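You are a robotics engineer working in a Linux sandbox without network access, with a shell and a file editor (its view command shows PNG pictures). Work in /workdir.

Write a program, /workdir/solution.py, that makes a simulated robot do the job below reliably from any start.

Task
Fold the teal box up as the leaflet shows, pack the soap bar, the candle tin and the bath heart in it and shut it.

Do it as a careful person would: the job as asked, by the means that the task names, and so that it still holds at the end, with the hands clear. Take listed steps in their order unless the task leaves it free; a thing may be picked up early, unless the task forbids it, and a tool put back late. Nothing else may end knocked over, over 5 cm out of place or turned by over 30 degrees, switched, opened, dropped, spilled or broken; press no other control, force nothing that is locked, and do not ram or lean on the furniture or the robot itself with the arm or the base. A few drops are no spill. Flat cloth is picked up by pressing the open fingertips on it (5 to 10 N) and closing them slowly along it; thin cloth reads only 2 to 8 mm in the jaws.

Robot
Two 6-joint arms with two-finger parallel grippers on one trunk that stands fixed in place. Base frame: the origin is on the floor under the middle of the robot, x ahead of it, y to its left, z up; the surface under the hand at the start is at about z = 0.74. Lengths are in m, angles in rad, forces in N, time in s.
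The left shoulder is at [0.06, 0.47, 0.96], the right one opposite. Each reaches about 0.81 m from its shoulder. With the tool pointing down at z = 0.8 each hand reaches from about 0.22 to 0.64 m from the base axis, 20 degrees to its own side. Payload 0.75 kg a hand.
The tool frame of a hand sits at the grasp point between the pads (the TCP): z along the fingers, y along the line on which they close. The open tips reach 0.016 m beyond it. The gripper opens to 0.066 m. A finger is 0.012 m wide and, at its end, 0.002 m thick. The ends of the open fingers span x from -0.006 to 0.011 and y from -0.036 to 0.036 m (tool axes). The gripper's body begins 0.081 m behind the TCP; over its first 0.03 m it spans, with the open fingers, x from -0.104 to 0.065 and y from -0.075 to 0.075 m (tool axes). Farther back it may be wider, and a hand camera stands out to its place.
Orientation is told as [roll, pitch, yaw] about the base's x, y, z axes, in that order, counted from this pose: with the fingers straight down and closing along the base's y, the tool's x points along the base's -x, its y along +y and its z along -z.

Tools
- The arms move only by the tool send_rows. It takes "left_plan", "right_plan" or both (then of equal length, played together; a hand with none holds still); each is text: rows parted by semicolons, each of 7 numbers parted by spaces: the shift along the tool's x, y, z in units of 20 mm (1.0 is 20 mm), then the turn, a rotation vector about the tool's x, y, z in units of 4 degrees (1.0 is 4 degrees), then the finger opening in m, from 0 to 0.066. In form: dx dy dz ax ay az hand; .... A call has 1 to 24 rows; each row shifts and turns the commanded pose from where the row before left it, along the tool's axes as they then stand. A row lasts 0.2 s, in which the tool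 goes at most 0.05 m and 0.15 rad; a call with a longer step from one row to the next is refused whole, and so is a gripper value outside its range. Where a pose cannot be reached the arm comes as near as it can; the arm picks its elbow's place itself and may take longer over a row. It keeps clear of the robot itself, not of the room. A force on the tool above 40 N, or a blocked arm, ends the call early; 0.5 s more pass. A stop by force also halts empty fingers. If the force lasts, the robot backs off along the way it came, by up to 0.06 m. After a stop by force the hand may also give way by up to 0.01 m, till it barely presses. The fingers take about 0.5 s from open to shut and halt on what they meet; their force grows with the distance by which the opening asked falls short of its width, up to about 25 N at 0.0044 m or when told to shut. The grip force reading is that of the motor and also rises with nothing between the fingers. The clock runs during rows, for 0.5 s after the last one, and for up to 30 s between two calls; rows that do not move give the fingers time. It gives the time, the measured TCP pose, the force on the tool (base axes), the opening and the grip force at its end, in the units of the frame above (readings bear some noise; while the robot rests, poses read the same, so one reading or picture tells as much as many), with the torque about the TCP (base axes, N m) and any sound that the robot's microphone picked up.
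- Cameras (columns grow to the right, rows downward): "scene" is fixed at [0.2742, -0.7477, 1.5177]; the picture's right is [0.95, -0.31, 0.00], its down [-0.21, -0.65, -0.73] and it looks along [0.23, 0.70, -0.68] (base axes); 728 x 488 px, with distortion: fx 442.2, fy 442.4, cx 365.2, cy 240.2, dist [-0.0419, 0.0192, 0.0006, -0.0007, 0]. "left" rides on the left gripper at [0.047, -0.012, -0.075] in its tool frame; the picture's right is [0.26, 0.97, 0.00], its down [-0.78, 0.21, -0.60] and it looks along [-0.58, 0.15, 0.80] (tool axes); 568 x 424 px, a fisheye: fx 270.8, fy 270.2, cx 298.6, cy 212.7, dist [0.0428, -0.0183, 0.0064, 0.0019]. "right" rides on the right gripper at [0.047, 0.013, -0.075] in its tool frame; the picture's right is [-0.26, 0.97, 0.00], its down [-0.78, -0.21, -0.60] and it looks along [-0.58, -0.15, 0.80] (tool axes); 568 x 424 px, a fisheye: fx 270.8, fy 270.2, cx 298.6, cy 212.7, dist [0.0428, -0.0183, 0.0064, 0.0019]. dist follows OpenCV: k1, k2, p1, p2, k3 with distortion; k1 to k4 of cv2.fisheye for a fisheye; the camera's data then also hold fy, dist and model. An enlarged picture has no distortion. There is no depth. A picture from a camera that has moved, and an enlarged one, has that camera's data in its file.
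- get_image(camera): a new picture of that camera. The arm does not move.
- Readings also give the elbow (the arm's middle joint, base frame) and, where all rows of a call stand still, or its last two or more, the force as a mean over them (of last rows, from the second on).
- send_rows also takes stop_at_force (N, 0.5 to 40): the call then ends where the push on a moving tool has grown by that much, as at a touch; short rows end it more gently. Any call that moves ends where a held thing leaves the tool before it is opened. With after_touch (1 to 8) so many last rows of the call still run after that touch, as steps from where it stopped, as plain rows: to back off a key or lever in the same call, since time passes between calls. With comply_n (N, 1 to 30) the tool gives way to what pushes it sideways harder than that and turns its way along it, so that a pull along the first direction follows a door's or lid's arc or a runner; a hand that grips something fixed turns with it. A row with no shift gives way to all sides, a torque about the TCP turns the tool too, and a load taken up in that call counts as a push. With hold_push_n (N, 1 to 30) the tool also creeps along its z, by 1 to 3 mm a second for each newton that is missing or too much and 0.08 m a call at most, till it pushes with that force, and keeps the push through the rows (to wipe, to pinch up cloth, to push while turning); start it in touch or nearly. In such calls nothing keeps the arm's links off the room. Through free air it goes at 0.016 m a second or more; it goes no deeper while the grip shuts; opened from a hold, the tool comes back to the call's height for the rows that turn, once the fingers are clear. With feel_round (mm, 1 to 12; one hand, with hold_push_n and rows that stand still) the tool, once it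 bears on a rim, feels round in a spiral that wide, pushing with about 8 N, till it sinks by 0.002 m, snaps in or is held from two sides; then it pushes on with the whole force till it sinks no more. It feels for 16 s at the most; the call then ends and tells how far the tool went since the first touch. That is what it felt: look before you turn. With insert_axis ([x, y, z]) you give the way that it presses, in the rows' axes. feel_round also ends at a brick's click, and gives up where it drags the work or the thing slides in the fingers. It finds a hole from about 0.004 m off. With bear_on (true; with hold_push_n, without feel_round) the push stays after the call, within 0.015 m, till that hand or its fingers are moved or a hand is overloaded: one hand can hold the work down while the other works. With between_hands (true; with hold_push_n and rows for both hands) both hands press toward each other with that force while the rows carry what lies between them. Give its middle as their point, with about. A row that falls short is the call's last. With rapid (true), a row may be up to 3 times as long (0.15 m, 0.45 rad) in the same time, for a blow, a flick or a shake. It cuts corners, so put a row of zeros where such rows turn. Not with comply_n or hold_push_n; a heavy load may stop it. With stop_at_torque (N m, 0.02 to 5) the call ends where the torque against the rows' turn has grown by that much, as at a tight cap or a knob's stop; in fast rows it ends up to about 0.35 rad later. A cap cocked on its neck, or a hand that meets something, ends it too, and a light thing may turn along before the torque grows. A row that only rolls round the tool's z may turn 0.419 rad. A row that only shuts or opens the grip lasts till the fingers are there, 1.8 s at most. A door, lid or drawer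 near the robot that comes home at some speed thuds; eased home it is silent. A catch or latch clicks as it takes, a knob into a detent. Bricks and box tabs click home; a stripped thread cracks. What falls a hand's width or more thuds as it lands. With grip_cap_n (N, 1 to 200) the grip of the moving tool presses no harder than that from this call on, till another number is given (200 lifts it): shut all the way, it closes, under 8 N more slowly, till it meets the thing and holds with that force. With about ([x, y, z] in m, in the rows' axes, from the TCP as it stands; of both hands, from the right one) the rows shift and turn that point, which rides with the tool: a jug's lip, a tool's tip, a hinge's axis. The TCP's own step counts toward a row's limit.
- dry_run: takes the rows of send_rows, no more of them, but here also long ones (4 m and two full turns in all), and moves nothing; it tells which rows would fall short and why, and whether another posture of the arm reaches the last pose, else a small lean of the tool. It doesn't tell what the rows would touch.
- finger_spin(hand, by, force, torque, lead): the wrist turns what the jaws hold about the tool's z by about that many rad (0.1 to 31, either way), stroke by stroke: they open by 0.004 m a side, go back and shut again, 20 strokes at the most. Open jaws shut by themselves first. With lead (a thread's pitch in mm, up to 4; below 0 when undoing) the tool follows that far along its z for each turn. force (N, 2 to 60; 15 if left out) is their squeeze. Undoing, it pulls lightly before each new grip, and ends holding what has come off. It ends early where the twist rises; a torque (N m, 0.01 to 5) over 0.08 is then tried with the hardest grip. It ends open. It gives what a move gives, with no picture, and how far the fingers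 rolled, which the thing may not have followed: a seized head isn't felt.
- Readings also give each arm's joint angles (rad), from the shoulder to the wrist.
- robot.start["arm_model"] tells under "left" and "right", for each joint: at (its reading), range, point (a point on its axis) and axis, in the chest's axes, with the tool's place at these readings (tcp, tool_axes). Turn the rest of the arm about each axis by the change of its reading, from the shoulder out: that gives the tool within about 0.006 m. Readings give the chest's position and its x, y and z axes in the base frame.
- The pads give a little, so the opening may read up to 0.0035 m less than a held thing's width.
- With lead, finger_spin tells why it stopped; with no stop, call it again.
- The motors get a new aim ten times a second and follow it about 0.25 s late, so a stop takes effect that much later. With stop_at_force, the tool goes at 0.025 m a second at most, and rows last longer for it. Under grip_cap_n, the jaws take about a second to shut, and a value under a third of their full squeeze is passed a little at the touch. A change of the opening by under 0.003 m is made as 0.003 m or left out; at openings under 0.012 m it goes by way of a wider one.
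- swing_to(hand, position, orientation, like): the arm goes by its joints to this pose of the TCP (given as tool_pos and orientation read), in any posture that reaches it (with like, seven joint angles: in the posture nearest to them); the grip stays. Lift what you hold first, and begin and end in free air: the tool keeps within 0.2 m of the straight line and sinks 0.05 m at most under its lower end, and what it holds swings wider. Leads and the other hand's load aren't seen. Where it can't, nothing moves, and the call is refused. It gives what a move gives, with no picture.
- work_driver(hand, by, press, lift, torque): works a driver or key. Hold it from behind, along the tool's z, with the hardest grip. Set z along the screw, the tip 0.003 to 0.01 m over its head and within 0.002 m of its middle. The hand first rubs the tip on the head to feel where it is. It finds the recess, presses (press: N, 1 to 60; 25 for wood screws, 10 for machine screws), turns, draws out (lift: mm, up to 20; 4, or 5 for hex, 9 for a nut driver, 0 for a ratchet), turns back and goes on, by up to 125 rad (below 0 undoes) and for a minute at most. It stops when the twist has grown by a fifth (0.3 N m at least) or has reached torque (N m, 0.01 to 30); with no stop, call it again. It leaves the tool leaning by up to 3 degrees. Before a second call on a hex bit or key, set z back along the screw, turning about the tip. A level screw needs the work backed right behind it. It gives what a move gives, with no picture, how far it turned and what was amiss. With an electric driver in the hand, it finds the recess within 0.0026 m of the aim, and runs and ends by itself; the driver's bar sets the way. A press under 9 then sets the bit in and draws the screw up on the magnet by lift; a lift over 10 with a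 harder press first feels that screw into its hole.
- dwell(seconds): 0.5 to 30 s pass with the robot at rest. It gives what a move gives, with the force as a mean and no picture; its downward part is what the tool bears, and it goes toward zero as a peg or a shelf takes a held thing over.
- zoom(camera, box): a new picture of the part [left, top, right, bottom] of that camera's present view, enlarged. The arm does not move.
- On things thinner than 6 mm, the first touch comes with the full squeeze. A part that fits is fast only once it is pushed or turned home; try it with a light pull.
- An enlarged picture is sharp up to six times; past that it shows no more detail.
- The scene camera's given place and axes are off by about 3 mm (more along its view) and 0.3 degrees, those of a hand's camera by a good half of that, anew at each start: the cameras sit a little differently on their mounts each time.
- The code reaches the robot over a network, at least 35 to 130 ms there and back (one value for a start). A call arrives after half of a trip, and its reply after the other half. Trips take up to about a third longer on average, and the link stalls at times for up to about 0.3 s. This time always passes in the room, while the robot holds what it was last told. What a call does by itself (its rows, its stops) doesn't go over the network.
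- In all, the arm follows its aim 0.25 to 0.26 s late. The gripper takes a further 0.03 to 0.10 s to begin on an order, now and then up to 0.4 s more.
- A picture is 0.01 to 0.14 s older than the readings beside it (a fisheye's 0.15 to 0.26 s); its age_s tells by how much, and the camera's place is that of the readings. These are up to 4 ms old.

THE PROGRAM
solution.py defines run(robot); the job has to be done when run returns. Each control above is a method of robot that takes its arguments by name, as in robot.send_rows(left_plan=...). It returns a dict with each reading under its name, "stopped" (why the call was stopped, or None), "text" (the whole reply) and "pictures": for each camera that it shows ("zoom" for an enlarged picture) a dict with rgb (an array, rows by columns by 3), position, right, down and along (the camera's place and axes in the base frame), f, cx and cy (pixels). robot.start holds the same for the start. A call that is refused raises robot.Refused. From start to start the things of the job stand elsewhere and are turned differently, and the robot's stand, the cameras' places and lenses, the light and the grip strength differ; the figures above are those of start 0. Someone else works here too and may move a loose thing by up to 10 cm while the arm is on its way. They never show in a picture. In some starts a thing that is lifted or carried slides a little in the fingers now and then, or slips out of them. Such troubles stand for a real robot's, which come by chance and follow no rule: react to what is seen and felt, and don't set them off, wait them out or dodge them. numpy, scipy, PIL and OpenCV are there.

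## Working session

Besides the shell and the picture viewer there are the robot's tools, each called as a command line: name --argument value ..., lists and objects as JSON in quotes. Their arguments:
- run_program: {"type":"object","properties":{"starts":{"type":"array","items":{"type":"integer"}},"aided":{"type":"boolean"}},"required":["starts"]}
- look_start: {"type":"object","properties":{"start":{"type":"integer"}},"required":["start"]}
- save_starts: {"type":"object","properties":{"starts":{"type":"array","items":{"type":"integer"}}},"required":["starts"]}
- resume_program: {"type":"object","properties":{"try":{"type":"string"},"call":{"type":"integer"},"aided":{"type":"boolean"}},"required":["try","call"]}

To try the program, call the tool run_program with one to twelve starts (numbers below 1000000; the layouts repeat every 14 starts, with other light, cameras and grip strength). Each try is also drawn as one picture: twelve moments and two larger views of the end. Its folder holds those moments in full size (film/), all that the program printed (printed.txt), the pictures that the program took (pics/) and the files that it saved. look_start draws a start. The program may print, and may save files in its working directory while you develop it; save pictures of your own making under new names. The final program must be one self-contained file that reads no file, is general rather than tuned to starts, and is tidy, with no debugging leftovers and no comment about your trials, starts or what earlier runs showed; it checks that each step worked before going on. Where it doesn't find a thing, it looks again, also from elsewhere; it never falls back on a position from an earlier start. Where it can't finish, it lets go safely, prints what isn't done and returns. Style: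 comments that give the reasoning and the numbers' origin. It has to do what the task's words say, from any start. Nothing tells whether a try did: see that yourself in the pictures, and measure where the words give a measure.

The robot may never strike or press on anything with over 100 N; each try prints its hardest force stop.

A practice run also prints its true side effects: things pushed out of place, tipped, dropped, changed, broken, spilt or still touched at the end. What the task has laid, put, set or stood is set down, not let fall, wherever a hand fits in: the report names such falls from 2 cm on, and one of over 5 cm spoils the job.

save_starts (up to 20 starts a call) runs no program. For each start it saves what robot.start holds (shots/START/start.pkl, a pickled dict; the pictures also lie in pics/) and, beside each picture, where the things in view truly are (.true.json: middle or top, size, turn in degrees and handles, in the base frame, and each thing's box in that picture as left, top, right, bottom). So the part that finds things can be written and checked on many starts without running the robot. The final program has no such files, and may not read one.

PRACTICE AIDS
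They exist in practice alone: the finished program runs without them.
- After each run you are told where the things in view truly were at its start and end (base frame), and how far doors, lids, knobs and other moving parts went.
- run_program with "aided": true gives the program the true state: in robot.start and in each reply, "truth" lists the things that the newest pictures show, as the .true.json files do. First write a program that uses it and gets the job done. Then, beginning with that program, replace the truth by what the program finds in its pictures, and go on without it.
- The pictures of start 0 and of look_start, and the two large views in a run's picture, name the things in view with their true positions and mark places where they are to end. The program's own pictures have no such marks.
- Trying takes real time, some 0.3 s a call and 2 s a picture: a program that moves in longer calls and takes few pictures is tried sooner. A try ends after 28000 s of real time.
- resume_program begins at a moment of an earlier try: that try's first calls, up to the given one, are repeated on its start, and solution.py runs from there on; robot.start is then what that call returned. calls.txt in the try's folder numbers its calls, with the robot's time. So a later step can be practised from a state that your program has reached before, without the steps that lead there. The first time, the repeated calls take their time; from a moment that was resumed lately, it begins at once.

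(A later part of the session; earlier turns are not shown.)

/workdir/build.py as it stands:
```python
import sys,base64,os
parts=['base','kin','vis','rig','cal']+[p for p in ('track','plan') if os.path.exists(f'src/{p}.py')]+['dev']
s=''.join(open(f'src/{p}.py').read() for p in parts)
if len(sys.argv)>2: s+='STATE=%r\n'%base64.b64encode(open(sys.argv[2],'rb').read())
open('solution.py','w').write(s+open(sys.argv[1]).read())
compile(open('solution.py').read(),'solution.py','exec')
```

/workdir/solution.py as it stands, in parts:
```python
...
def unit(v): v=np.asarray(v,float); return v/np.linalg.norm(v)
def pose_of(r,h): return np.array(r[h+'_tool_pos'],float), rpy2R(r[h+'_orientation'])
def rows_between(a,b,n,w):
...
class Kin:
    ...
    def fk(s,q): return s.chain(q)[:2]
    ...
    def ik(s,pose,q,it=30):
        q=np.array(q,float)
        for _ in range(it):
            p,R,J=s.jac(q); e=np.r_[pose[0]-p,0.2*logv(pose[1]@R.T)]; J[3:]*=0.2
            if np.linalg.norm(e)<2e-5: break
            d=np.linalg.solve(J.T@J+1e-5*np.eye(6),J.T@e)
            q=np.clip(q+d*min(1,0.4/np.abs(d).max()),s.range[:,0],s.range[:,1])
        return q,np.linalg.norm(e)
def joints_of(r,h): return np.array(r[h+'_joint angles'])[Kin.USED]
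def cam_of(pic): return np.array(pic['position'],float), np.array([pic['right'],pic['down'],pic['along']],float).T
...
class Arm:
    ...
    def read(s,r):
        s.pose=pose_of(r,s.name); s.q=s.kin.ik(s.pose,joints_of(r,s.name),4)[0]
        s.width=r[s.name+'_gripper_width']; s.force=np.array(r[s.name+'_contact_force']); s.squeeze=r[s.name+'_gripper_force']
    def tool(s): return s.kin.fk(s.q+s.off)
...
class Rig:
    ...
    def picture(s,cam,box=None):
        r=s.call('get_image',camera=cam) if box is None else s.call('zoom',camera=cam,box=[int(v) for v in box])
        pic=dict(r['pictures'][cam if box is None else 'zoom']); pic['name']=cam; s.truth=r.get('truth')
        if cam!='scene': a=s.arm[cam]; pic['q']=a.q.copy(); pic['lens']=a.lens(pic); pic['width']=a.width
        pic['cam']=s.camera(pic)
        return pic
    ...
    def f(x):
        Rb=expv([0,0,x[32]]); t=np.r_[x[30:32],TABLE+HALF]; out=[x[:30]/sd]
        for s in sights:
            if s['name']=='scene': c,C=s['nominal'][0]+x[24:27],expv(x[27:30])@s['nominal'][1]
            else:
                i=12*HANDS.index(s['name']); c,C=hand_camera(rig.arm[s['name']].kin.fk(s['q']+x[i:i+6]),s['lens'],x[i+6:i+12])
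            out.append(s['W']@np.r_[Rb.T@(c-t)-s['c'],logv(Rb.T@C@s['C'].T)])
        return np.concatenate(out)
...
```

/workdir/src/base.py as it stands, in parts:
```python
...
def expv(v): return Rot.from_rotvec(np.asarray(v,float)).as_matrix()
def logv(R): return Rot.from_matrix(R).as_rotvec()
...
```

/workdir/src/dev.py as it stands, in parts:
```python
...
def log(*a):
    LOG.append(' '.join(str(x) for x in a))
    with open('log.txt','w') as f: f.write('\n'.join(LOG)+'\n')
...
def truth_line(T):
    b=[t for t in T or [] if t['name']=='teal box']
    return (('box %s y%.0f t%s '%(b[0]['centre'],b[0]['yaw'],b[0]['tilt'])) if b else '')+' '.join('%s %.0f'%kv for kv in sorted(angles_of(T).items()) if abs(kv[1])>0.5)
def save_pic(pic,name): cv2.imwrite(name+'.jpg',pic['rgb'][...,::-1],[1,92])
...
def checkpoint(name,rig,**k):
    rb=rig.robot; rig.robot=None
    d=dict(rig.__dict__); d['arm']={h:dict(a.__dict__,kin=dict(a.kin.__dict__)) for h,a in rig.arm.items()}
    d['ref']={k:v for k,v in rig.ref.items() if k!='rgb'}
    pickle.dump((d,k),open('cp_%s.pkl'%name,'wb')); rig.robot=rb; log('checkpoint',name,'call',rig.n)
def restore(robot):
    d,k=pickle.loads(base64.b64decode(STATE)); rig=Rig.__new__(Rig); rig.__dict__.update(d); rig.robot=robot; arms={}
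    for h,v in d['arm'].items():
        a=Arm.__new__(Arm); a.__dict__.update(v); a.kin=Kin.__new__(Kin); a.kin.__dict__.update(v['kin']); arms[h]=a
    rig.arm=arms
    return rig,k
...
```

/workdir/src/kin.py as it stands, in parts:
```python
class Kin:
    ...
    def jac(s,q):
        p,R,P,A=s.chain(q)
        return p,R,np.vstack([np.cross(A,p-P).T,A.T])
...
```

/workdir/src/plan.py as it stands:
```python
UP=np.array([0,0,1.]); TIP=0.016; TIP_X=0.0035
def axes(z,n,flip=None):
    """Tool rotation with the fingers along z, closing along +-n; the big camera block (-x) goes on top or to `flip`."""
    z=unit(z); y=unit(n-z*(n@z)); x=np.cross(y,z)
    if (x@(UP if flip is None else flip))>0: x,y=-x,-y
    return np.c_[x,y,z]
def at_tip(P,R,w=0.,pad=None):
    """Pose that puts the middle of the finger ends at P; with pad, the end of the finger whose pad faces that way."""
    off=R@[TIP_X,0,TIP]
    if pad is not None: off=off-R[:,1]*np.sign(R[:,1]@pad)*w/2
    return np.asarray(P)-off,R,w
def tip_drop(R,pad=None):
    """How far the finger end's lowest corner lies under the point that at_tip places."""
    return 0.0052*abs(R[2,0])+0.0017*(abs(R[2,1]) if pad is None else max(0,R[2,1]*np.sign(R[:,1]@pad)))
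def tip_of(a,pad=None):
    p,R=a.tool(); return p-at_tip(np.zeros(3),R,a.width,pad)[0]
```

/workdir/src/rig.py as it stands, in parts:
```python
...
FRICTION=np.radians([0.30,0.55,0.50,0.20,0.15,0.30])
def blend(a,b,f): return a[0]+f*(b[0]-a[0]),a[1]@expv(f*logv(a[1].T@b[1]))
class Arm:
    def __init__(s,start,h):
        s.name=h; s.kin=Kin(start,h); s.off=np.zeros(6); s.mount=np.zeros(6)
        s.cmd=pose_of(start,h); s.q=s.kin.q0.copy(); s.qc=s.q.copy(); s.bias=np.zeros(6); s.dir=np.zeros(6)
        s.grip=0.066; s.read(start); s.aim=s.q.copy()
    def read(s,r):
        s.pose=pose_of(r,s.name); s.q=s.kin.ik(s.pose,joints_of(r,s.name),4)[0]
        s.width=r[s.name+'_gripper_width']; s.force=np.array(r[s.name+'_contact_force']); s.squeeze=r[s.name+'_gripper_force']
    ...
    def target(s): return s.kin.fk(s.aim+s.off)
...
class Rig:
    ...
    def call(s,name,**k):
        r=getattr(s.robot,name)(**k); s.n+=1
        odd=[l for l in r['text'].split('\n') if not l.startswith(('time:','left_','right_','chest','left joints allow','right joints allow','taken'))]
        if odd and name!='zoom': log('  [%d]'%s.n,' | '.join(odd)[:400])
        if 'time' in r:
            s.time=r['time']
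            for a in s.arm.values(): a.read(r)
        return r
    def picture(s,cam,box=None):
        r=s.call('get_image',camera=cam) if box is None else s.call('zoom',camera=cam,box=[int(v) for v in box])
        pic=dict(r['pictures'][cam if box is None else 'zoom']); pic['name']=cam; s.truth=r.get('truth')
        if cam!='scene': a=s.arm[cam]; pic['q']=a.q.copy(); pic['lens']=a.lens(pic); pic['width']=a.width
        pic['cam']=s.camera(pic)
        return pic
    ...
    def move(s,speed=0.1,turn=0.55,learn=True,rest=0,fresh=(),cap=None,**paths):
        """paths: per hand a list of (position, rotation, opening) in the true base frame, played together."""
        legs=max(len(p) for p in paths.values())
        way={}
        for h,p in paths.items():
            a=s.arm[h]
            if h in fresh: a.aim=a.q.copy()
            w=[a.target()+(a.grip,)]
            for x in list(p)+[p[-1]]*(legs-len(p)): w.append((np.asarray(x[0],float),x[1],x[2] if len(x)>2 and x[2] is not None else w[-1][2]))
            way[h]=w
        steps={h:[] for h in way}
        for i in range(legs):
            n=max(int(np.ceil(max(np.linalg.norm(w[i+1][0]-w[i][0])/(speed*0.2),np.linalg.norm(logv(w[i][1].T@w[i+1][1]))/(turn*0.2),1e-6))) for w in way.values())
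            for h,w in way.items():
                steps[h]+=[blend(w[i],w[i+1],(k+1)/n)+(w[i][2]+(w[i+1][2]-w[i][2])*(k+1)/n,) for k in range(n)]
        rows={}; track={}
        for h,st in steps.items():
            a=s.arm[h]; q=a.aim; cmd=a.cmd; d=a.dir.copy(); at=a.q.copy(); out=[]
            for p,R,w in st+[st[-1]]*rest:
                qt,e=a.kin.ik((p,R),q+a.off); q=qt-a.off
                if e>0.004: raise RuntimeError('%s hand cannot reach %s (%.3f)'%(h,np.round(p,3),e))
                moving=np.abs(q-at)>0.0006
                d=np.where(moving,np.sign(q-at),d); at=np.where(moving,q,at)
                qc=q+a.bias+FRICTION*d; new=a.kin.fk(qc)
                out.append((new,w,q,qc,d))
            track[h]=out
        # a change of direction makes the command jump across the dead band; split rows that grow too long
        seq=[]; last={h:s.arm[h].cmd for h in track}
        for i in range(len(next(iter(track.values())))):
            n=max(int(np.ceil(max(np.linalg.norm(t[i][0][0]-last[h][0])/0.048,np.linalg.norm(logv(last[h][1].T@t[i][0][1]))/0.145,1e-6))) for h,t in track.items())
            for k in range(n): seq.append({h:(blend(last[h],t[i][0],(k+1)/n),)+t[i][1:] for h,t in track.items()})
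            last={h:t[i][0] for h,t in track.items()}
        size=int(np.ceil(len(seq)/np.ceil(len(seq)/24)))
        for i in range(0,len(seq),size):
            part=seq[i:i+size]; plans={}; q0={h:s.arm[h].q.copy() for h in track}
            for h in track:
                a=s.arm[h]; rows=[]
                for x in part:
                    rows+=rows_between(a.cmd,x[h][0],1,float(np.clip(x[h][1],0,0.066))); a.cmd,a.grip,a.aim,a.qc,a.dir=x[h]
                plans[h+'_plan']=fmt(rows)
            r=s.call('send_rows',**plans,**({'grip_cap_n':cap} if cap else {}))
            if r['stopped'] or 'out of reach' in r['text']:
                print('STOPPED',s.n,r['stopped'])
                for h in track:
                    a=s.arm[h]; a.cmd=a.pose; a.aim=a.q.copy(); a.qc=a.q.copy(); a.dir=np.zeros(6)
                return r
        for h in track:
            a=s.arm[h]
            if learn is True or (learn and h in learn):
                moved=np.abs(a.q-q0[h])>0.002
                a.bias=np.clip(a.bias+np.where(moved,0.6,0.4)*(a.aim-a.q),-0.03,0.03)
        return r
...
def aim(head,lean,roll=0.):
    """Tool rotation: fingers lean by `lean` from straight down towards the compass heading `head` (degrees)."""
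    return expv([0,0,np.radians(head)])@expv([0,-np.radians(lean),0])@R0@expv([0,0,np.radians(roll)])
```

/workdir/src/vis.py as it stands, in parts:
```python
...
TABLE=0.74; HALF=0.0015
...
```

```bash
cd /workdir; cat src/cal.py; echo ------; cat exp/e4.py; echo -----; cat exp/e5.py; echo ----; cat exp/e6.py; cat runs/013_start4/log.txt | tail -40; ls start0/pics pics | head -60
```

```text
import itertools
from scipy.optimize import least_squares
def flat_outline():
    _,P,O=outline_samples()
    covered=np.zeros(len(P),bool)
    for Q in POLY.values():
        c=(Q[:,:2]*1000).astype(np.float32)
        covered|=[cv2.pointPolygonTest(c,(float(p[0]),float(p[1])),False)>=0 for p in (P+O*0.006)*1000]
    return P[~covered]+[0,0,HALF],O[~covered]
FLAT_P,FLAT_O=flat_outline()
def find_edges(diff,lum,a,nn,rng):
    ss=np.arange(-rng-3,rng+3.1,0.5); D=sample(diff,a[:,None]+nn[:,None]*ss[None,:,None])
    ok=np.isfinite(D).all(1); D=np.nan_to_num(D)
    g=D[:,:-8]-D[:,8:]; k=np.clip(g.argmax(1),2,g.shape[1]-3)
    w=np.take_along_axis(D,k[:,None]+np.arange(-2,11),1); hi,lo=w[:,0],w[:,-1]
    fr=np.clip((w-lo[:,None])/np.maximum(hi-lo,1)[:,None],0,1)
    e=a+nn*(ss[k-2]+0.5*(fr.sum(1)-0.5))[:,None]
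    beyond=np.nan_to_num(sample(lum,e[:,None]+nn[:,None]*np.arange(2,10)[None,:,None])).max(1)
    return e,ok&(hi-lo>18)&(beyond>80)&(lo<0.4*hi)
def image_normals(pic,cam,P,T,O):
    a=project(pic,P,cam); t=project(pic,P+T*0.001,cam)-a
    n=np.c_[t[:,1],-t[:,0]]; n/=np.linalg.norm(n,axis=1)[:,None]+1e-12
    return a,n*np.sign(((project(pic,P+O*0.001,cam)-a)*n).sum(1))[:,None]
def locate_camera(pic,box,search=0.):
    """Camera pose from the flat blank's outline."""
    Rb=expv([0,0,box[2]]); t=np.r_[box[:2],TABLE+HALF]; P=FLAT_P@Rb.T+t; O=FLAT_O@Rb.T; T=np.cross([0,0,1.],O)
    c0,C0=pic['cam']; diff,lum=colour_maps(pic)
    cam=lambda x:(c0+x[:3],expv(x[3:])@C0)
    x=np.zeros(6)
    if search:
        teal=diff/(lum+15)>0.25; sign=cv2.GaussianBlur(teal.astype(np.float32)-((lum>70)&~teal),(0,0),4)
        A=np.vstack([P[::2]-O[::2]*0.008,P[::2]+O[::2]*0.008]); sg=np.repeat([1,-1],len(A)//2)
        grid=[np.r_[0,0,0,r] for r in itertools.product(np.radians(np.arange(-search,search+0.1,1.5)),repeat=3)]
        x=max(grid,key=lambda g:np.nansum(sample(sign,project(pic,A,cam(g)))*sg))
    for rng in (16,10,6,4,3):
        a,nn=image_normals(pic,cam(x),P,T,O); e,ok=find_edges(diff,lum,a,nn,rng)
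        if ok.sum()<30: return None
        f=lambda x:np.r_[((project(pic,P[ok],cam(x))-e[ok])*nn[ok]).sum(1),x[:3]/0.02,x[3:]/0.1]
        r=least_squares(f,x,loss='cauchy',f_scale=max(0.5,rng/6)); x=r.x
    good=int((np.abs(r.fun[:-6])<0.6).sum())
    if good<0.85*ok.sum() or good<60: return None
    c,C=cam(x); B=np.kron(np.eye(2),Rb.T)
    cov=B@np.linalg.inv(r.jac.T@r.jac)@B.T*0.6**2+np.diag([0.0005]*3+[0.0022]*3)**2*(pic['name']!='scene')
    return dict(name=pic['name'],q=pic.get('q'),lens=pic.get('lens'),nominal=cam_of(pic),c=Rb.T@(c-t),C=Rb.T@C,W=np.linalg.cholesky(np.linalg.inv(cov)).T,n=good)
def adjust(rig,sights,box):
    L,R=rig.arm['left'],rig.arm['right']
    sd=np.r_[np.tile(np.r_[np.radians([1.2,.5,.5,3,1.2,2.5]),.0015,.0015,.0025,[.003]*3],2),[.004]*3,[.005]*3]
    def f(x):
        Rb=expv([0,0,x[32]]); t=np.r_[x[30:32],TABLE+HALF]; out=[x[:30]/sd]
        for s in sights:
            if s['name']=='scene': c,C=s['nominal'][0]+x[24:27],expv(x[27:30])@s['nominal'][1]
            else:
                i=12*HANDS.index(s['name']); c,C=hand_camera(rig.arm[s['name']].kin.fk(s['q']+x[i:i+6]),s['lens'],x[i+6:i+12])
            out.append(s['W']@np.r_[Rb.T@(c-t)-s['c'],logv(Rb.T@C@s['C'].T)])
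        return np.concatenate(out)
    r=least_squares(f,np.r_[L.off,L.mount,R.off,R.mount,rig.scene,box],loss='soft_l1',f_scale=2.,x_scale=np.r_[sd,.003,.003,.01],max_nfev=15); x=r.x
    L.off,L.mount,R.off,R.mount,rig.scene=x[:30].reshape(5,6).copy()
    return x[30:],np.sqrt((r.fun[30:].reshape(-1,6)**2).mean(1))
------
def run(robot):
    rig,k=restore(robot); box=k['box']
    R=rig.arm['right']; L=rig.arm['left']
    Rb=expv([0,0,box[2]]); U,V=Rb[:,0],Rb[:,1]; B=lambda u,v,z:np.r_[box[:2],TABLE]+Rb@np.array([u,v,z])/1000
    inv=lambda P:Rb.T@(P-np.r_[box[:2],TABLE])*1000
    def G(a,z,w,wc=None,u=-77):
        a,b=np.radians([a,12]); n=U*np.cos(a)-UP*np.sin(a); zz=np.cos(b)*(-U*np.sin(a)-UP*np.cos(a))-V*np.sin(b)
        RR=axes(zz,n); p=at_tip(B(u,40,z+tip_drop(RR,-n)*1000),RR,w,-n)
        return p[0],RR,(w if wc is None else wc)
    def st(tag,pic=False):
        r=rig.call('dwell',seconds=0.5)
        log(tag,'in',inv(tip_of(R,-U)),'out',inv(tip_of(R,U)),R.force,'w %.1f sq %.1f'%(R.width*1000,R.squeeze),truth_line(r['truth']),np.degrees(R.q[4]).round())
        if pic: save_pic(rig.picture('right'),'p%02d'%rig.n)
    w=0.066
    rig.move(left=[([0.3,0.2,0.9],aim(-50,5))],right=[G(-2.7,40,w)])
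    rig.move(right=[G(-2.7,8,w)],speed=0.05); rig.move(right=[G(-2.7,7,w)]); st('above',1)
    rig.move(right=[G(-2.7,-2,w)],speed=0.02,learn=False); st('down',1)
    rig.move(right=[G(-2.7,-2,0.06,0.05)],cap=5,rest=5,learn=False); st('squeeze',1)
    for ang in (3,8,15,25,35):
        rig.move(right=[G(ang,-2,R.width,0.04)],turn=0.15,learn=False); st('ang %d'%ang,1)
    checkpoint('a',rig,box=box)
    rig.move(right=[G(ang,-2,0.066)],rest=3,learn=False); st('open',0)
    rig.call('dwell',seconds=5); st('later')
-----
def run(robot):
    rig,k=restore(robot); box=k['box']
    R=rig.arm['right']; L=rig.arm['left']
    Rb=expv([0,0,box[2]]); U,V=Rb[:,0],Rb[:,1]; B=lambda u,v,z:np.r_[box[:2],TABLE]+Rb@np.array([u,v,z])/1000
    inv=lambda P:Rb.T@(P-np.r_[box[:2],TABLE])*1000
    def G(a,z,w,wc=None,u=-77):
        a,b=np.radians([a,12]); n=U*np.cos(a)-UP*np.sin(a); zz=np.cos(b)*(-U*np.sin(a)-UP*np.cos(a))-V*np.sin(b)
        RR=axes(zz,n); p=at_tip(B(u,40,z+tip_drop(RR,-n)*1000),RR,w,-n)
        return p[0],RR,(w if wc is None else wc)
    def st(tag,pic=False):
        r=rig.call('dwell',seconds=0.5)
        log(tag,'in',inv(tip_of(R,-U)),'out',inv(tip_of(R,U)),R.force,'w %.1f sq %.1f'%(R.width*1000,R.squeeze),truth_line(r['truth']),np.degrees(R.q[4]).round())
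        if pic: save_pic(rig.picture('right'),'p%02d'%rig.n)
    w=0.066
    rig.move(left=[([0.3,0.2,0.9],aim(-50,5))],right=[G(-2.7,40,w)])

    for cap,dz,ang in ((9,-7,15),(14,-12,15),(14,-12,35)):
        T=rig.call('dwell',seconds=0.5)['truth']; tb=truth_box(T); box[:]=[tb[0]-0.0026,tb[1]-0.0008,box[2]]
        rig.move(right=[G(-2.7,8,w)],speed=0.05); rig.move(right=[G(-2.7,7,w)])
        rig.move(right=[G(-2.7,dz,w)],speed=0.03,learn=False); st('down')
        rig.move(right=[G(-2.7,dz,0.06,0.05)],cap=cap,rest=2,learn=False); st('squeeze')
        rig.move(right=[G(ang,dz,R.width,0.04)],turn=0.3,learn=False); st('ang %d'%ang,1)
        rig.call('dwell',seconds=2); st('later')
        rig.move(right=[G(ang,8,0.066)],rest=3,learn=False); st('open',0)
        if angles_of(rig.call('dwell',seconds=0.5)['truth']).get('sideL',0)>3: break
    checkpoint('a',rig,box=box)
----
def run(robot):
    rig,k=restore(robot); box=k['box']; D=[]
    rng=np.random.default_rng(0)
    for h,s in (('right',-1),('left',1)):
        a=rig.arm[h]
        for P,Rr in (([0.44,s*0.30+(0.04 if s>0 else -0.12),0.74],aim(-s*10,8,30)),([0.40,s*0.08,0.743],aim(-s*80,12,0))):
            if h=='left' and P[1]>0.2: P=[0.42,0.30,0.74]
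            P=np.array(P)+[0,0,tip_drop(Rr)]
            rig.move(**{h:[at_tip(P+[0,0,0.05],Rr),at_tip(P+[0,0,0.006],Rr)]}); rig.move(**{h:[at_tip(P,Rr)]},learn=False)
            q0=a.q.copy(); J=a.kin.jac(q0+a.off)[2]; K=np.array([43,265,227,10.4,37,10.4])
            for i in range(14):
                F=np.r_[rng.normal(size=2)*2.5,-rng.uniform(8,24),rng.normal(size=2)*0.0,rng.normal()*0.03]
                qc=q0+a.bias+J.T@F/K; new=a.kin.fk(qc)
                r=rig.call('send_rows',**{h+'_plan':fmt(rows_between(a.cmd,new,3,0)+[np.zeros(7)]*3)}); a.cmd=new
                D.append((h,qc,a.q.copy(),a.kin.jac(a.q)[2],np.r_[r[h+'_mean force'],r[h+'_ft_torque']],F,tip_of(a)))
            rig.move(**{h:[at_tip(P+[0,0,0.08],Rr)]},learn=False)
        rig.move(**{h:[([0.35,s*0.25,0.9],aim(-s*40,5))]})
    pickle.dump(D,open('D.pkl','wb'))
pics:
f0left.png
f0right.png
f0scene.png
m0.png
m1.png
m2.png
o2.png
ortho.png
s.png

start0/pics:
000_left.json
000_left.png
000_right.json
000_right.png
000_scene.json
000_scene.pngcat: runs/013_start4/log.txt: No such file or directory
```

View /workdir/start0/pics/000_scene.png

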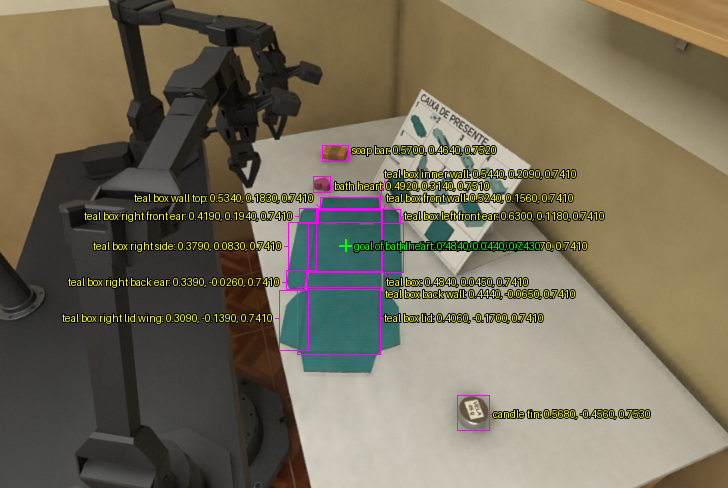

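```bash
cd /workdir; for r in 009 010 011 012; do echo == $r; ls runs/${r}_start4 | tr '\n' ' '; echo; cat runs/${r}_start4/log.txt 2>/dev/null | cut -c1-220; done
```

```text
== 009
calls.txt film film.png log.txt p27.jpg p30.jpg pics printed.txt solution.py 
  [24] left hand out of reach, approached as far as the arm can: row 11 (row 11: the arm can't take that pose from this posture; short by 0.005 m and 0.017 rad)
  [25] left hand out of reach, approached as far as the arm can: row 2 (row 2: the arm can't take that pose from this posture; short by 0.007 m and 0.017 rad)
above L [ 21.9 -56.7  43.7] [0.6 0.6 1.5] R [-146.3   71.    32.5] [-2.8 -1.   1.3] box [0.368, -0.004, 0.741] y178 t0 
  [28] left hand out of reach, approached as far as the arm can: row 1 (row 1: the arm can't take that pose from this posture; short by 0.012 m and 0.017 rad)
down L [ 22.1 -57.4  40.6] [-0.3  0.7  0.6] R [-146.8   69.8   16.8] [-0.1  0.   1.2] box [0.368, -0.004, 0.741] y178 t0 
== 010
calls.txt cp_a.pkl film film.png log.txt p27.jpg p30.jpg p35.jpg p38.jpg p41.jpg p44.jpg p47.jpg p50.jpg pics printed.txt solution.py 
above L [ -0.1 -74.5  11.7] [ 0.4 -1.2  0.1] R [-145.5   70.7    4.9] [-4.7 -1.2  0.7] box [0.368, -0.004, 0.741] y178 t0  [48.5 66.5]
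down L [  1.6 -75.8   3.6] [-3.2  3.9 10.9] R [-145.6   70.     0.5] [-5.6 -3.6  3.4] box [0.368, -0.004, 0.741] y178 t0  [47.9 66.7]
near L [  1.5 -75.6   3.6] [-3.   3.1 13.3] R [-142.5   71.8    0.8] [ 6.8  3.1 -0.1] box [0.369, -0.004, 0.741] y178 t0  [47.9 64.8]
push L [  1.5 -75.6   3.6] [-3.5  3.8 12.1] R [-138.7   73.1    0.7] [7.1 2.5 1. ] box [0.369, -0.004, 0.741] y178 t0  [47.9 63.6]
ang 5 L [  1.3 -74.9   3.5] [-3.1  1.7 11.4] R [-136.8   75.4    0.4] [ 7.9  1.9 -2. ] box [0.367, -0.005, 0.741] y177 t0  [47.8 63.8]
ang 10 L [  1.3 -74.6   3.5] [-3.   2.5 10.5] R [-135.    77.1    1.5] [ 7.3  1.1 -3.2] box [0.367, -0.005, 0.742] y177 t0 sideL 1 [47.7 63.6]
ang 20 L [  1.3 -74.    3.8] [-4.1  2.9 13.7] R [-133.4   78.6    6.6] [ 7.3  0.7 -3.9] box [0.366, -0.006, 0.742] y176 t1 back -1 fearR 1 front 1 sideL 5 [47.6 63.7]
ang 30 L [  1.1 -73.7   3.7] [-2.4  2.7  8.7] R [-120.2   68.9   15.8] [ 5.3  2.5 -2.6] box [0.366, -0.006, 0.741] y176 t0 fearL 1 fearR 1 front 1 sideL 1 [47.5 64.2]
ang 45 L [  1.1 -73.6   3.8] [-2.4  2.3  8.8] R [-116.6   70.3   25.2] [ 4.5  2.3 -3.4] box [0.366, -0.006, 0.741] y176 t0 fearL 1 fearR 1 front 1 sideL 1 [47.5 63.8]
checkpoint a call 50
== 011
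calls.txt cp_a.pkl film film.png log.txt p28.jpg p31.jpg p34.jpg p37.jpg p40.jpg p43.jpg p46.jpg p49.jpg pics printed.txt solution.py 
above in [-76.1  41.    4.4] out [-142.    41.3    1.2] [3.4 2.9 0.5] w 65.9 sq 0.0 box [0.368, -0.004, 0.741] y178 t0  63.0
down in [-77.2  39.1   4.4] out [-142.4   39.5    1.2] [-7.3 -7.8  7.9] w 65.3 sq 0.0 box [0.368, -0.004, 0.741] y178 t0  62.0
squeeze in [-80.1  38.8   4.1] out [-138.3   38.8    1.7] [-0.5 -1.2  7.3] w 58.3 sq 3.8 box [0.37, -0.004, 0.741] y178 t0  61.0
ang 3 in [-80.2  38.9   4.3] out [-138.2   39.     7.7] [4.6 3.7 2.4] w 58.1 sq 3.4 box [0.37, -0.004, 0.741] y178 t0 sideL 6 54.0
ang 8 in [-85.3  37.7   4.1] out [-125.8   37.7   10.1] [1.9 1.2 2. ] w 41.0 sq 0.4 box [0.373, -0.002, 0.741] y178 t0  47.0
ang 15 in [-81.8  38.9   4.4] out [-121.1   39.    15.5] [5.5 3.4 1.6] w 40.8 sq 0.0 box [0.371, -0.003, 0.741] y178 t0  37.0
ang 25 in [-81.5  39.1   4.7] out [-118.3   39.2   22.3] [3.6 2.8 2.1] w 40.8 sq 0.0 box [0.371, -0.003, 0.741] y178 t0  28.0
ang 35 in [-79.5  39.4   5.1] out [-112.9   39.4   28.6] [2.4 0.8 1.4] w 40.8 sq 0.1 box [0.37, -0.004, 0.741] y178 t0  25.0
checkpoint a call 49
open in [-76.1  36.4   5. ] out [-129.7   36.3   42.8] [-2.6 -2.7  4.2] w 65.6 sq 0.2 box [0.367, -0.001, 0.741] y178 t0  26.0
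later in [-76.1  36.5   5. ] out [-129.7   36.2   42.8] [-3.1 -2.1  4.7] w 65.6 sq 0.1 box [0.367, -0.001, 0.741] y178 t0  26.0
== 012
calls.txt cp_a.pkl film film.png log.txt p34.jpg p49.jpg p64.jpg pics printed.txt solution.py 
down in [-79.3  36.9   4. ] out [-145.2   37.     1.5] [-3.4 -5.  10.3] w 65.9 sq 0.0 box [0.37, -0.002, 0.741] y178 t0  61.0
squeeze in [-81.   36.3   3.9] out [-140.4   36.7    2.2] [ 0.6 -0.3 12.1] w 59.4 sq 9.0 box [0.372, -0.001, 0.741] y178 t0  60.0
ang 15 in [-86.9  36.    4.3] out [-124.3   36.    14.8] [1.8 2.4 2.6] w 38.9 sq 0.0 box [0.376, -0.001, 0.741] y178 t0  38.0
later in [-86.9  36.    4.3] out [-124.3   36.    14.8] [2.  2.7 2.8] w 38.9 sq 0.1 box [0.376, -0.001, 0.741] y178 t0  38.0
open in [-77.2  39.6   8.2] out [-140.9   39.2   25.1] [-0.4 -0.7 -1.2] w 65.9 sq 0.0 box [0.369, -0.002, 0.741] y178 t0  41.0
down in [-78.1  37.8   4. ] out [-142.    37.8    0.8] [-14.4 -12.7  16.8] w 64.0 sq 0.0 box [0.369, -0.002, 0.741] y178 t0  63.0
squeeze in [-82.8  35.5   3.8] out [-140.6   35.5    1.5] [-0.4 -1.1 16.1] w 57.8 sq 11.9 box [0.373, 0.0, 0.741] y178 t0  62.0
ang 15 in [-90.7  35.5   4. ] out [-129.1   35.8   15.1] [3.1 2.  6.4] w 40.0 sq 0.1 box [0.372, 0.0, 0.741] y178 t0  38.0
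later in [-90.7  35.5   4. ] out [-129.1   35.8   15.1] [3.2 2.4 5.4] w 40.0 sq 0.1 box [0.372, 0.0, 0.741] y178 t0  38.0
open in [-76.4  44.1   5.2] out [-139.9   44.2   21.6] [-0.6 -0.5 -2. ] w 65.6 sq 0.1 box [0.358, -0.001, 0.742] y178 t0  41.0
down in [-82.3  37.9   3.9] out [-147.5   38.2    1.1] [-9.  -9.1 15.7] w 65.3 sq 0.1 box [0.361, 0.001, 0.741] y178 t0  61.0
squeeze in [-86.8  35.9   3.9] out [-143.5   36.3    2. ] [ 0.8  1.1 15.4] w 56.7 sq 12.4 box [0.364, 0.002, 0.741] y179 t0  60.0
ang 35 in [-88.8  36.3   4.9] out [-122.2   36.4   29.1] [3.1 2.5 3.1] w 41.3 sq 0.0 box [0.364, 0.002, 0.741] y179 t0  25.0
later in [-88.7  36.3   4.9] out [-122.1   36.5   29.1] [2.1 2.3 4.3] w 41.3 sq 0.1 box [0.364, 0.002, 0.741] y179 t0  25.0
open in [-77.1  41.2   7. ] out [-131.3   40.8   44.6] [ 0.1 -0.5 -1.5] w 65.9 sq 0.1 box [0.355, 0.0, 0.741] y179 t0  27.0
checkpoint a call 69
```

```bash
cd /workdir; python3 - <<'E'
s=open('src/rig.py').read()
s=s.replace("def blend(a,b,f)","STIFF=np.array([78.,240,245,42,75,20])\ndef blend(a,b,f)")
s=s.replace("s.grip=0.066; s.read(start)","s.grip=0.066; s.load=np.zeros(6); s.read(start)")
s=s.replace("w=[a.target()+(a.grip,)]","w=[a.target()+(a.grip,a.load)]")
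s=s.replace("x[2] if len(x)>2 and x[2] is not None else w[-1][2]))","x[2] if len(x)>2 and x[2] is not None else w[-1][2],x[3] if len(x)>3 else np.zeros(6)))")
s=s.replace("np.linalg.norm(logv(w[i][1].T@w[i+1][1]))/(turn*0.2),1e-6)","np.linalg.norm(logv(w[i][1].T@w[i+1][1]))/(turn*0.2),np.linalg.norm(w[i+1][3][:3]-w[i][3][:3])/6,1e-6)")
s=s.replace("(w[i][2]+(w[i+1][2]-w[i][2])*(k+1)/n,) for k","tuple(w[i][j]+(w[i+1][j]-w[i][j])*(k+1)/n for j in (2,3)) for k")
s=s.replace("for p,R,w in st+","for p,R,w,load in st+")
s=s.replace("qc=q+a.bias+FRICTION*d; new","qc=q+a.bias+FRICTION*d+a.kin.jac(qt)[2].T@load/STIFF; new")
s=s.replace("out.append((new,w,q,qc,d))","out.append((new,w,q,qc,d,load))")
s=s.replace("a.cmd,a.grip,a.aim,a.qc,a.dir=x[h]","a.cmd,a.grip,a.aim,a.qc,a.dir,a.load=x[h]")
s=s.replace("a.dir=np.zeros(6)\n                return r","a.dir=np.zeros(6); a.load=np.zeros(6)\n                return r")
s=s.replace("if learn is True or (learn and h in learn):","if not a.load.any() and (learn is True or (learn and h in learn)):")
open('src/rig.py','w').write(s)
s=open('src/dev.py').read()
s=s.replace("a.__dict__.update(v); a.kin","a.load=np.zeros(6); a.__dict__.update(v); a.kin")
open('src/dev.py','w').write(s)
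open('src/plan.py','a').write('''def pressing(pose,*forces):
    """The pose with the wrench (about the TCP) of forces given as (point, force)."""
    return tuple(pose[:3])+(sum(np.r_[F,np.cross(P-pose[0],F)] for P,F in forces),)
''')
E
cat > exp/e7.py <<'E'
def run(robot):
    rig,k=restore(robot); box=k['box']
    R=rig.arm['right']; L=rig.arm['left']
    Rb=expv([0,0,box[2]]); U,V=Rb[:,0],Rb[:,1]; B=lambda u,v,z:np.r_[box[:2],TABLE]+Rb@np.array([u,v,z])/1000
    inv=lambda P:Rb.T@(P-np.r_[box[:2],TABLE])*1000
    def G(a,z,w,wc=None,u=-76,fi=0,fo=0):
        a=np.radians(a); n=U*np.cos(a)-UP*np.sin(a); zz=-U*np.sin(a)-UP*np.cos(a)
        RR=axes(zz,n,V); P=B(u,20,z+tip_drop(RR,-n)*1000); p=at_tip(P,RR,w,-n)
        return pressing((p[0],RR,(w if wc is None else wc)),(P,-UP*fi),(P-n*w,-UP*fo))
    def st(tag,pic=False):
        r=rig.call('dwell',seconds=0.5)
        log(tag,'in',inv(tip_of(R,-U)),'out',inv(tip_of(R,U)),R.force,'w %.1f sq %.1f'%(R.width*1000,R.squeeze),truth_line(r['truth']),np.degrees(R.q[4]).round())
        if pic: save_pic(rig.picture('right'),'p%02d'%rig.n)
    w=0.066; a0=-3.0
    rig.move(left=[([0.3,0.25,0.9],aim(-50,5))],right=[G(a0,40,w)])
    rig.move(right=[G(a0,8,w)],speed=0.05); rig.move(right=[G(a0,6,w)]); rig.move(right=[G(a0,5,w)]); st('above')
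    rig.move(right=[G(a0,3.2,w,fi=11,fo=4)],speed=0.02); st('down',1)
    rig.move(right=[G(a0,3.2,0.061,0.05,fi=11,fo=4)],cap=6,rest=5); st('squeeze',1)
    for ang in (0,3,7,12,20,30,45):
        rig.move(right=[G(ang,3.2,R.width,0.04,fi=14)],turn=0.15); st('ang %d'%ang,ang in (3,20,45))
        if R.squeeze<1: break
    checkpoint('a',rig,box=box)
    rig.move(right=[G(ang,3.2,0.066,fi=10)],rest=3); st('open',0)
    rig.call('dwell',seconds=5); st('later')
E
python3 build.py exp/e7.py runs/006_start4/cp_cal.pkl
```

```text
(no output)
```

resume_program --try "006_start4" --call 23 --aided true

```text
start 4: the program crashed; ended at 25 s after 0 calls; force stops 0; side effects: none; picture: runs/014_start4/film.png
truly, at the start (base frame, m): teal box middle [0.368, -0.004, 0.741], turned 178.0 degrees; soap bar middle [0.3, 0.245, 0.752], turned 112.0 degrees; teal box inside top [0.368, -0.006, 0.743], turned 178.0 degrees; candle tin middle [0.528, -0.404, 0.753], turned 135.0 degrees; bath heart middle [0.546, 0.358, 0.751], turned 119.0 degrees; teal box back wall middle [0.364, -0.121, 0.741], turned to -0.0 degrees (shut 90.0, open 0.0); teal box right back ear middle [0.252, -0.117, 0.741], turned to 0.0 degrees (shut 90.0, open 0.0); teal box right side middle [0.256, 0.0, 0.741], turned to 0.0 degrees (shut 90.0, open 0.0); teal box left back ear middle [0.476, -0.124, 0.741], turned to 0.0 degrees (shut 90.0, open 0.0); teal box lid middle [0.361, -0.233, 0.741], turned to 0.0 degrees (shut 90.0, open 0.0); teal box left side middle [0.48, -0.008, 0.741], turned to 0.0 degrees (shut 90.0, open 0.0); teal box right lid wing middle [0.259, -0.233, 0.741], turned to 0.0 degrees (shut 90.0, open 0.0); teal box inner wall middle [0.374,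 0.171, 0.741], turned to 0.0 degrees (shut 90.0, open 0.0); teal box wall top middle [0.373, 0.142, 0.741], turned to -0.0 degrees (shut 90.0, open 0.0); teal box right front ear middle [0.26, 0.117, 0.741], turned to -0.0 degrees (shut 90.0, open 0.0); teal box front wall middle [0.372, 0.113, 0.741], turned to -0.0 degrees (shut 90.0, open 0.0)
truly, at the end (base frame, m): teal box middle [0.368, -0.004, 0.741], turned 178.0 degrees; soap bar middle [0.3, 0.245, 0.752], turned 112.0 degrees; teal box inside top [0.368, -0.006, 0.743], turned 178.0 degrees; candle tin middle [0.528, -0.404, 0.753], turned 135.0 degrees; bath heart middle [0.546, 0.358, 0.751], turned 119.0 degrees; teal box front wall middle [0.372, 0.113, 0.741], turned to -0.0 degrees (shut 90.0, open 0.0); teal box lid middle [0.361, -0.233, 0.741], turned to 0.0 degrees (shut 90.0, open 0.0); teal box wall top middle [0.373, 0.142, 0.741], turned to -0.0 degrees (shut 90.0, open 0.0); teal box back wall middle [0.364, -0.121, 0.741], turned to -0.0 degrees (shut 90.0, open 0.0); teal box right front ear middle [0.26, 0.117, 0.741], turned to -0.0 degrees (shut 90.0, open 0.0); teal box inner wall middle [0.374, 0.171, 0.741], turned to 0.0 degrees (shut 90.0, open 0.0); teal box right lid wing middle [0.259, -0.233, 0.741], turned to 0.0 degrees (shut 90.0, open 0.0); teal box right side middle [0.256, 0.0, 0.741], turned to 0.0 degrees (shut 90.0, open 0.0); teal box right back ear middle [0.252, -0.117, 0.741], turned to 0.0 degrees (shut 90.0, open 0.0); teal box left lid wing middle [0.462, -0.24, 0.741], turned to 0.0 degrees (shut 90.0, open 0.0); teal box lid flap middle [0.357, -0.34, 0.741], turned to 0.0 degrees (shut 90.0, open 0.0)
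truly, parts that move: teal box back wall turns from 90 (shut) to 0 (open) degrees: -0 at the start, -0 to -0 on the way, -0 at the end; teal box right back ear turns from 90 (shut) to 0 (open) degrees: 0 at the start, 0 to 0 on the way, 0 at the end; teal box right side turns from 90 (shut) to 0 (open) degrees: 0 at the start, 0 to 0 on the way, 0 at the end; teal box left back ear turns from 90 (shut) to 0 (open) degrees: 0 at the start, 0 to 0 on the way, 0 at the end; teal box lid turns from 90 (shut) to 0 (open) degrees: 0 at the start, 0 to 0 on the way, 0 at the end; teal box left side turns from 90 (shut) to 0 (open) degrees: 0 at the start, 0 to 0 on the way, 0 at the end; teal box right lid wing turns from 90 (shut) to 0 (open) degrees: 0 at the start, 0 to 0 on the way, 0 at the end; teal box inner wall turns from 90 (shut) to 0 (open) degrees: 0 at the start, 0 to 0 on the way, 0 at the end
Traceback (most recent call last):
  File "solution.py", line 365, in run
    rig.move(left=[([0.3,0.25,0.9],aim(-50,5))],right=[G(a0,40,w)])
    ~~~~~~~~^^^^^^^^^^^^^^^^^^^^^^^^^^^^^^^^^^^^^^^^^^^^^^^^^^^^^^^
  File "solution.py", line 183, in move
    if e>0.004: raise RuntimeError('%s hand cannot reach %s (%.3f)'%(h,np.round(p,3),e))
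                ^^^^^^^^^^^^^^^^^^^^^^^^^^^^^^^^^^^^^^^^^^^^^^^^^^^^^^^^^^^^^^^^^^^^^^^^
RuntimeError: right hand cannot reach [ 0.5 -0.   0.8] (0.110)
```

```bash
cd /workdir; cat $(ls -d runs/* | tail -1)/log.txt | cut -c1-200
```

```text
cat: runs/014_start4/log.txt: No such file or directory
```

```bash
cd /workdir; python3 - <<'E'
import pickle,numpy as np
s=pickle.load(open('shots/4/start.pkl','rb'))
for h in ('left','right'):
    m=s['arm_model'][h]; print(np.degrees(m['range']).round().tolist(), np.degrees(m['at']).round())
E
sed -i 's/RR=axes(zz,n,V)/RR=axes(zz,n,-V)/' exp/e7.py; python3 build.py exp/e7.py runs/006_start4/cp_cal.pkl
```

```text
[[-175.0, 175.0], [-104.0, 70.0], [0.0, 0.0], [2.0, 178.0], [-175.0, 175.0], [-105.0, 126.0], [-175.0, 175.0]] [51. 10.  0. 76.  0. 96. 50.]
[[-175.0, 175.0], [-104.0, 70.0], [0.0, 0.0], [2.0, 178.0], [-175.0, 175.0], [-105.0, 126.0], [-175.0, 175.0]] [54. 25.  0. 62.  0. 95. 53.]
```

resume_program --try "006_start4" --call 23 --aided true

```text
start 4: the program crashed; ended at 25 s after 0 calls; force stops 0; side effects: none; picture: runs/015_start4/film.png
truly, at the start (base frame, m): teal box middle [0.368, -0.004, 0.741], turned 178.0 degrees; soap bar middle [0.3, 0.245, 0.752], turned 112.0 degrees; teal box inside top [0.368, -0.006, 0.743], turned 178.0 degrees; candle tin middle [0.528, -0.404, 0.753], turned 135.0 degrees; bath heart middle [0.546, 0.358, 0.751], turned 119.0 degrees; teal box back wall middle [0.364, -0.121, 0.741], turned to -0.0 degrees (shut 90.0, open 0.0); teal box right back ear middle [0.252, -0.117, 0.741], turned to 0.0 degrees (shut 90.0, open 0.0); teal box right side middle [0.256, 0.0, 0.741], turned to 0.0 degrees (shut 90.0, open 0.0); teal box left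 back ear middle [0.476, -0.124, 0.741], turned to 0.0 degrees (shut 90.0, open 0.0); teal box lid middle [0.361, -0.233, 0.741], turned to 0.0 degrees (shut 90.0, open 0.0); teal box left side middle [0.48, -0.008, 0.741], turned to 0.0 degrees (shut 90.0, open 0.0); teal box right lid wing middle [0.259, -0.233, 0.741], turned to 0.0 degrees (shut 90.0, open 0.0); teal box inner wall middle [0.374, 0.171, 0.741], turned to 0.0 degrees (shut 90.0, open 0.0); teal box wall top middle [0.373, 0.142, 0.741], turned to -0.0 degrees (shut 90.0, open 0.0); teal box right front ear middle [0.26, 0.117, 0.741], turned to -0.0 degrees (shut 90.0, open 0.0); teal box front wall middle [0.372, 0.113, 0.741], turned to -0.0 degrees (shut 90.0, open 0.0)
truly, at the end (base frame, m): teal box middle [0.368, -0.004, 0.741], turned 178.0 degrees; soap bar middle [0.3, 0.245, 0.752], turned 112.0 degrees; teal box inside top [0.368, -0.006, 0.743], turned 178.0 degrees; candle tin middle [0.528, -0.404, 0.753], turned 135.0 degrees; bath heart middle [0.546, 0.358, 0.751], turned 119.0 degrees; teal box front wall middle [0.372, 0.113, 0.741], turned to -0.0 degrees (shut 90.0, open 0.0); teal box lid middle [0.361, -0.233, 0.741], turned to 0.0 degrees (shut 90.0, open 0.0); teal box wall top middle [0.373, 0.142, 0.741], turned to -0.0 degrees (shut 90.0, open 0.0); teal box back wall middle [0.364, -0.121, 0.741], turned to -0.0 degrees (shut 90.0, open 0.0); teal box right front ear middle [0.26, 0.117, 0.741], turned to -0.0 degrees (shut 90.0, open 0.0); teal box inner wall middle [0.374, 0.171, 0.741], turned to 0.0 degrees (shut 90.0, open 0.0); teal box right lid wing middle [0.259, -0.233, 0.741], turned to 0.0 degrees (shut 90.0, open 0.0); teal box right side middle [0.256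, 0.0, 0.741], turned to 0.0 degrees (shut 90.0, open 0.0); teal box right back ear middle [0.252, -0.117, 0.741], turned to 0.0 degrees (shut 90.0, open 0.0); teal box left lid wing middle [0.462, -0.24, 0.741], turned to 0.0 degrees (shut 90.0, open 0.0); teal box lid flap middle [0.357, -0.34, 0.741], turned to 0.0 degrees (shut 90.0, open 0.0)
truly, parts that move: teal box back wall turns from 90 (shut) to 0 (open) degrees: -0 at the start, -0 to -0 on the way, -0 at the end; teal box right back ear turns from 90 (shut) to 0 (open) degrees: 0 at the start, 0 to 0 on the way, 0 at the end; teal box right side turns from 90 (shut) to 0 (open) degrees: 0 at the start, 0 to 0 on the way, 0 at the end; teal box left back ear turns from 90 (shut) to 0 (open) degrees: 0 at the start, 0 to 0 on the way, 0 at the end; teal box lid turns from 90 (shut) to 0 (open) degrees: 0 at the start, 0 to 0 on the way, 0 at the end; teal box left side turns from 90 (shut) to 0 (open) degrees: 0 at the start, 0 to 0 on the way, 0 at the end; teal box right lid wing turns from 90 (shut) to 0 (open) degrees: 0 at the start, 0 to 0 on the way, 0 at the end; teal box inner wall turns from 90 (shut) to 0 (open) degrees: 0 at the start, 0 to 0 on the way, 0 at the end
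Traceback (most recent call last):
  File "solution.py", line 365, in run
    rig.move(left=[([0.3,0.25,0.9],aim(-50,5))],right=[G(a0,40,w)])
    ~~~~~~~~^^^^^^^^^^^^^^^^^^^^^^^^^^^^^^^^^^^^^^^^^^^^^^^^^^^^^^^
  File "solution.py", line 183, in move
    if e>0.004: raise RuntimeError('%s hand cannot reach %s (%.3f)'%(h,np.round(p,3),e))
                ^^^^^^^^^^^^^^^^^^^^^^^^^^^^^^^^^^^^^^^^^^^^^^^^^^^^^^^^^^^^^^^^^^^^^^^^
RuntimeError: right hand cannot reach [ 0.5 -0.   0.8] (0.070)
```

```bash
cd /workdir; cat $(ls -d runs/* | tail -1)/log.txt | cut -c1-200
```

```text
cat: runs/015_start4/log.txt: No such file or directory
```

```bash
cd /workdir; cat > fake.py <<'E'
"""Kinematic stand-in for the robot: catches planning errors before a real run."""
import sys,os,runpy,pickle,base64,numpy as np,tempfile
G=runpy.run_path('solution.py'); S=G['run'].__globals__
start=pickle.load(open('shots/4/start.pkl','rb'))
class Fake:
    class Refused(Exception): pass
    def __init__(s):
        s.start=dict(start,truth=[]); s.t=0; s.w={}; s.cmd={}; s.q={}; s.kin={}; s.sag={}; s.low={}
        d=pickle.loads(base64.b64decode(S['STATE']))[0] if 'STATE' in S else None
        for h in S['HANDS']:
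            k=s.kin[h]=S['Kin'](start,h)
            if d: a=d['arm'][h]; k.__dict__.update(a['kin']); s.cmd[h]=a['cmd']; s.q[h]=a['qc'].copy(); s.w[h]=a['grip']; s.sag[h]=a['bias'].copy()
            else: s.cmd[h]=S['pose_of'](start,h); s.q[h]=k.q0.copy(); s.w[h]=0.066; s.sag[h]=np.zeros(6)
            s.low[h]=999
    def reply(s):
        r=dict(time=s.t,text='',stopped=None,truth=[])
        for h,k in s.kin.items():
            q=s.q[h]-s.sag[h]; p,R=k.fk(q)
            r.update({h+'_tool_pos':p,h+'_orientation':S['R2rpy'](R),h+'_joint angles':np.insert(q,2,0),h+'_gripper_width':s.w[h],h+'_contact_force':np.zeros(3),h+'_ft_torque':np.zeros(3),h+'_gripper_force':5.})
        return r
    def send_rows(s,**k):
        for h in s.kin:
            if h+'_plan' not in k: continue
            rows=np.array([[float(x) for x in r.split()] for r in k[h+'_plan'].split(';')]); assert len(rows)<=24
            for r in rows:
                p,R=s.cmd[h]; s.cmd[h]=(p+R@r[:3]*0.02,R@S['expv'](np.radians(r[3:6]*4))); s.w[h]=r[6]
                q,e=s.kin[h].ik(s.cmd[h],s.q[h])
                if e>0.002: print('SHORT',h,s.cmd[h][0]*1000,e)
                if np.abs(q-s.q[h]).max()>0.5: print('FAST',h,s.cmd[h][0]*1000,np.degrees(q-s.q[h]))
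                s.q[h]=q; s.low[h]=min(s.low[h],abs(np.degrees(q[4])))
        s.t+=0.2*len(rows)+0.5; return s.reply()
    def dwell(s,seconds): s.t+=seconds; return s.reply()
    def get_image(s,camera): return dict(s.reply(),pictures={camera:start['pictures'][camera]})
    def zoom(s,camera,box): return dict(s.reply(),pictures={'zoom':start['pictures'][camera]})
os.chdir(tempfile.mkdtemp()); f=Fake(); S['FAKE']=True; G['run'](f); print('fake ok: %.0f s, least wrist bend'%f.t,{h:round(v) for h,v in f.low.items()})
if len(sys.argv)>1: print(open('log.txt').read())
E
sed -i 's/P=B(u,20,/P=B(u,72,/' exp/e7.py; python3 build.py exp/e7.py runs/006_start4/cp_cal.pkl; python3 fake.py
```

```text
fake ok: 30 s, least wrist bend {'left': 29, 'right': 24}
```

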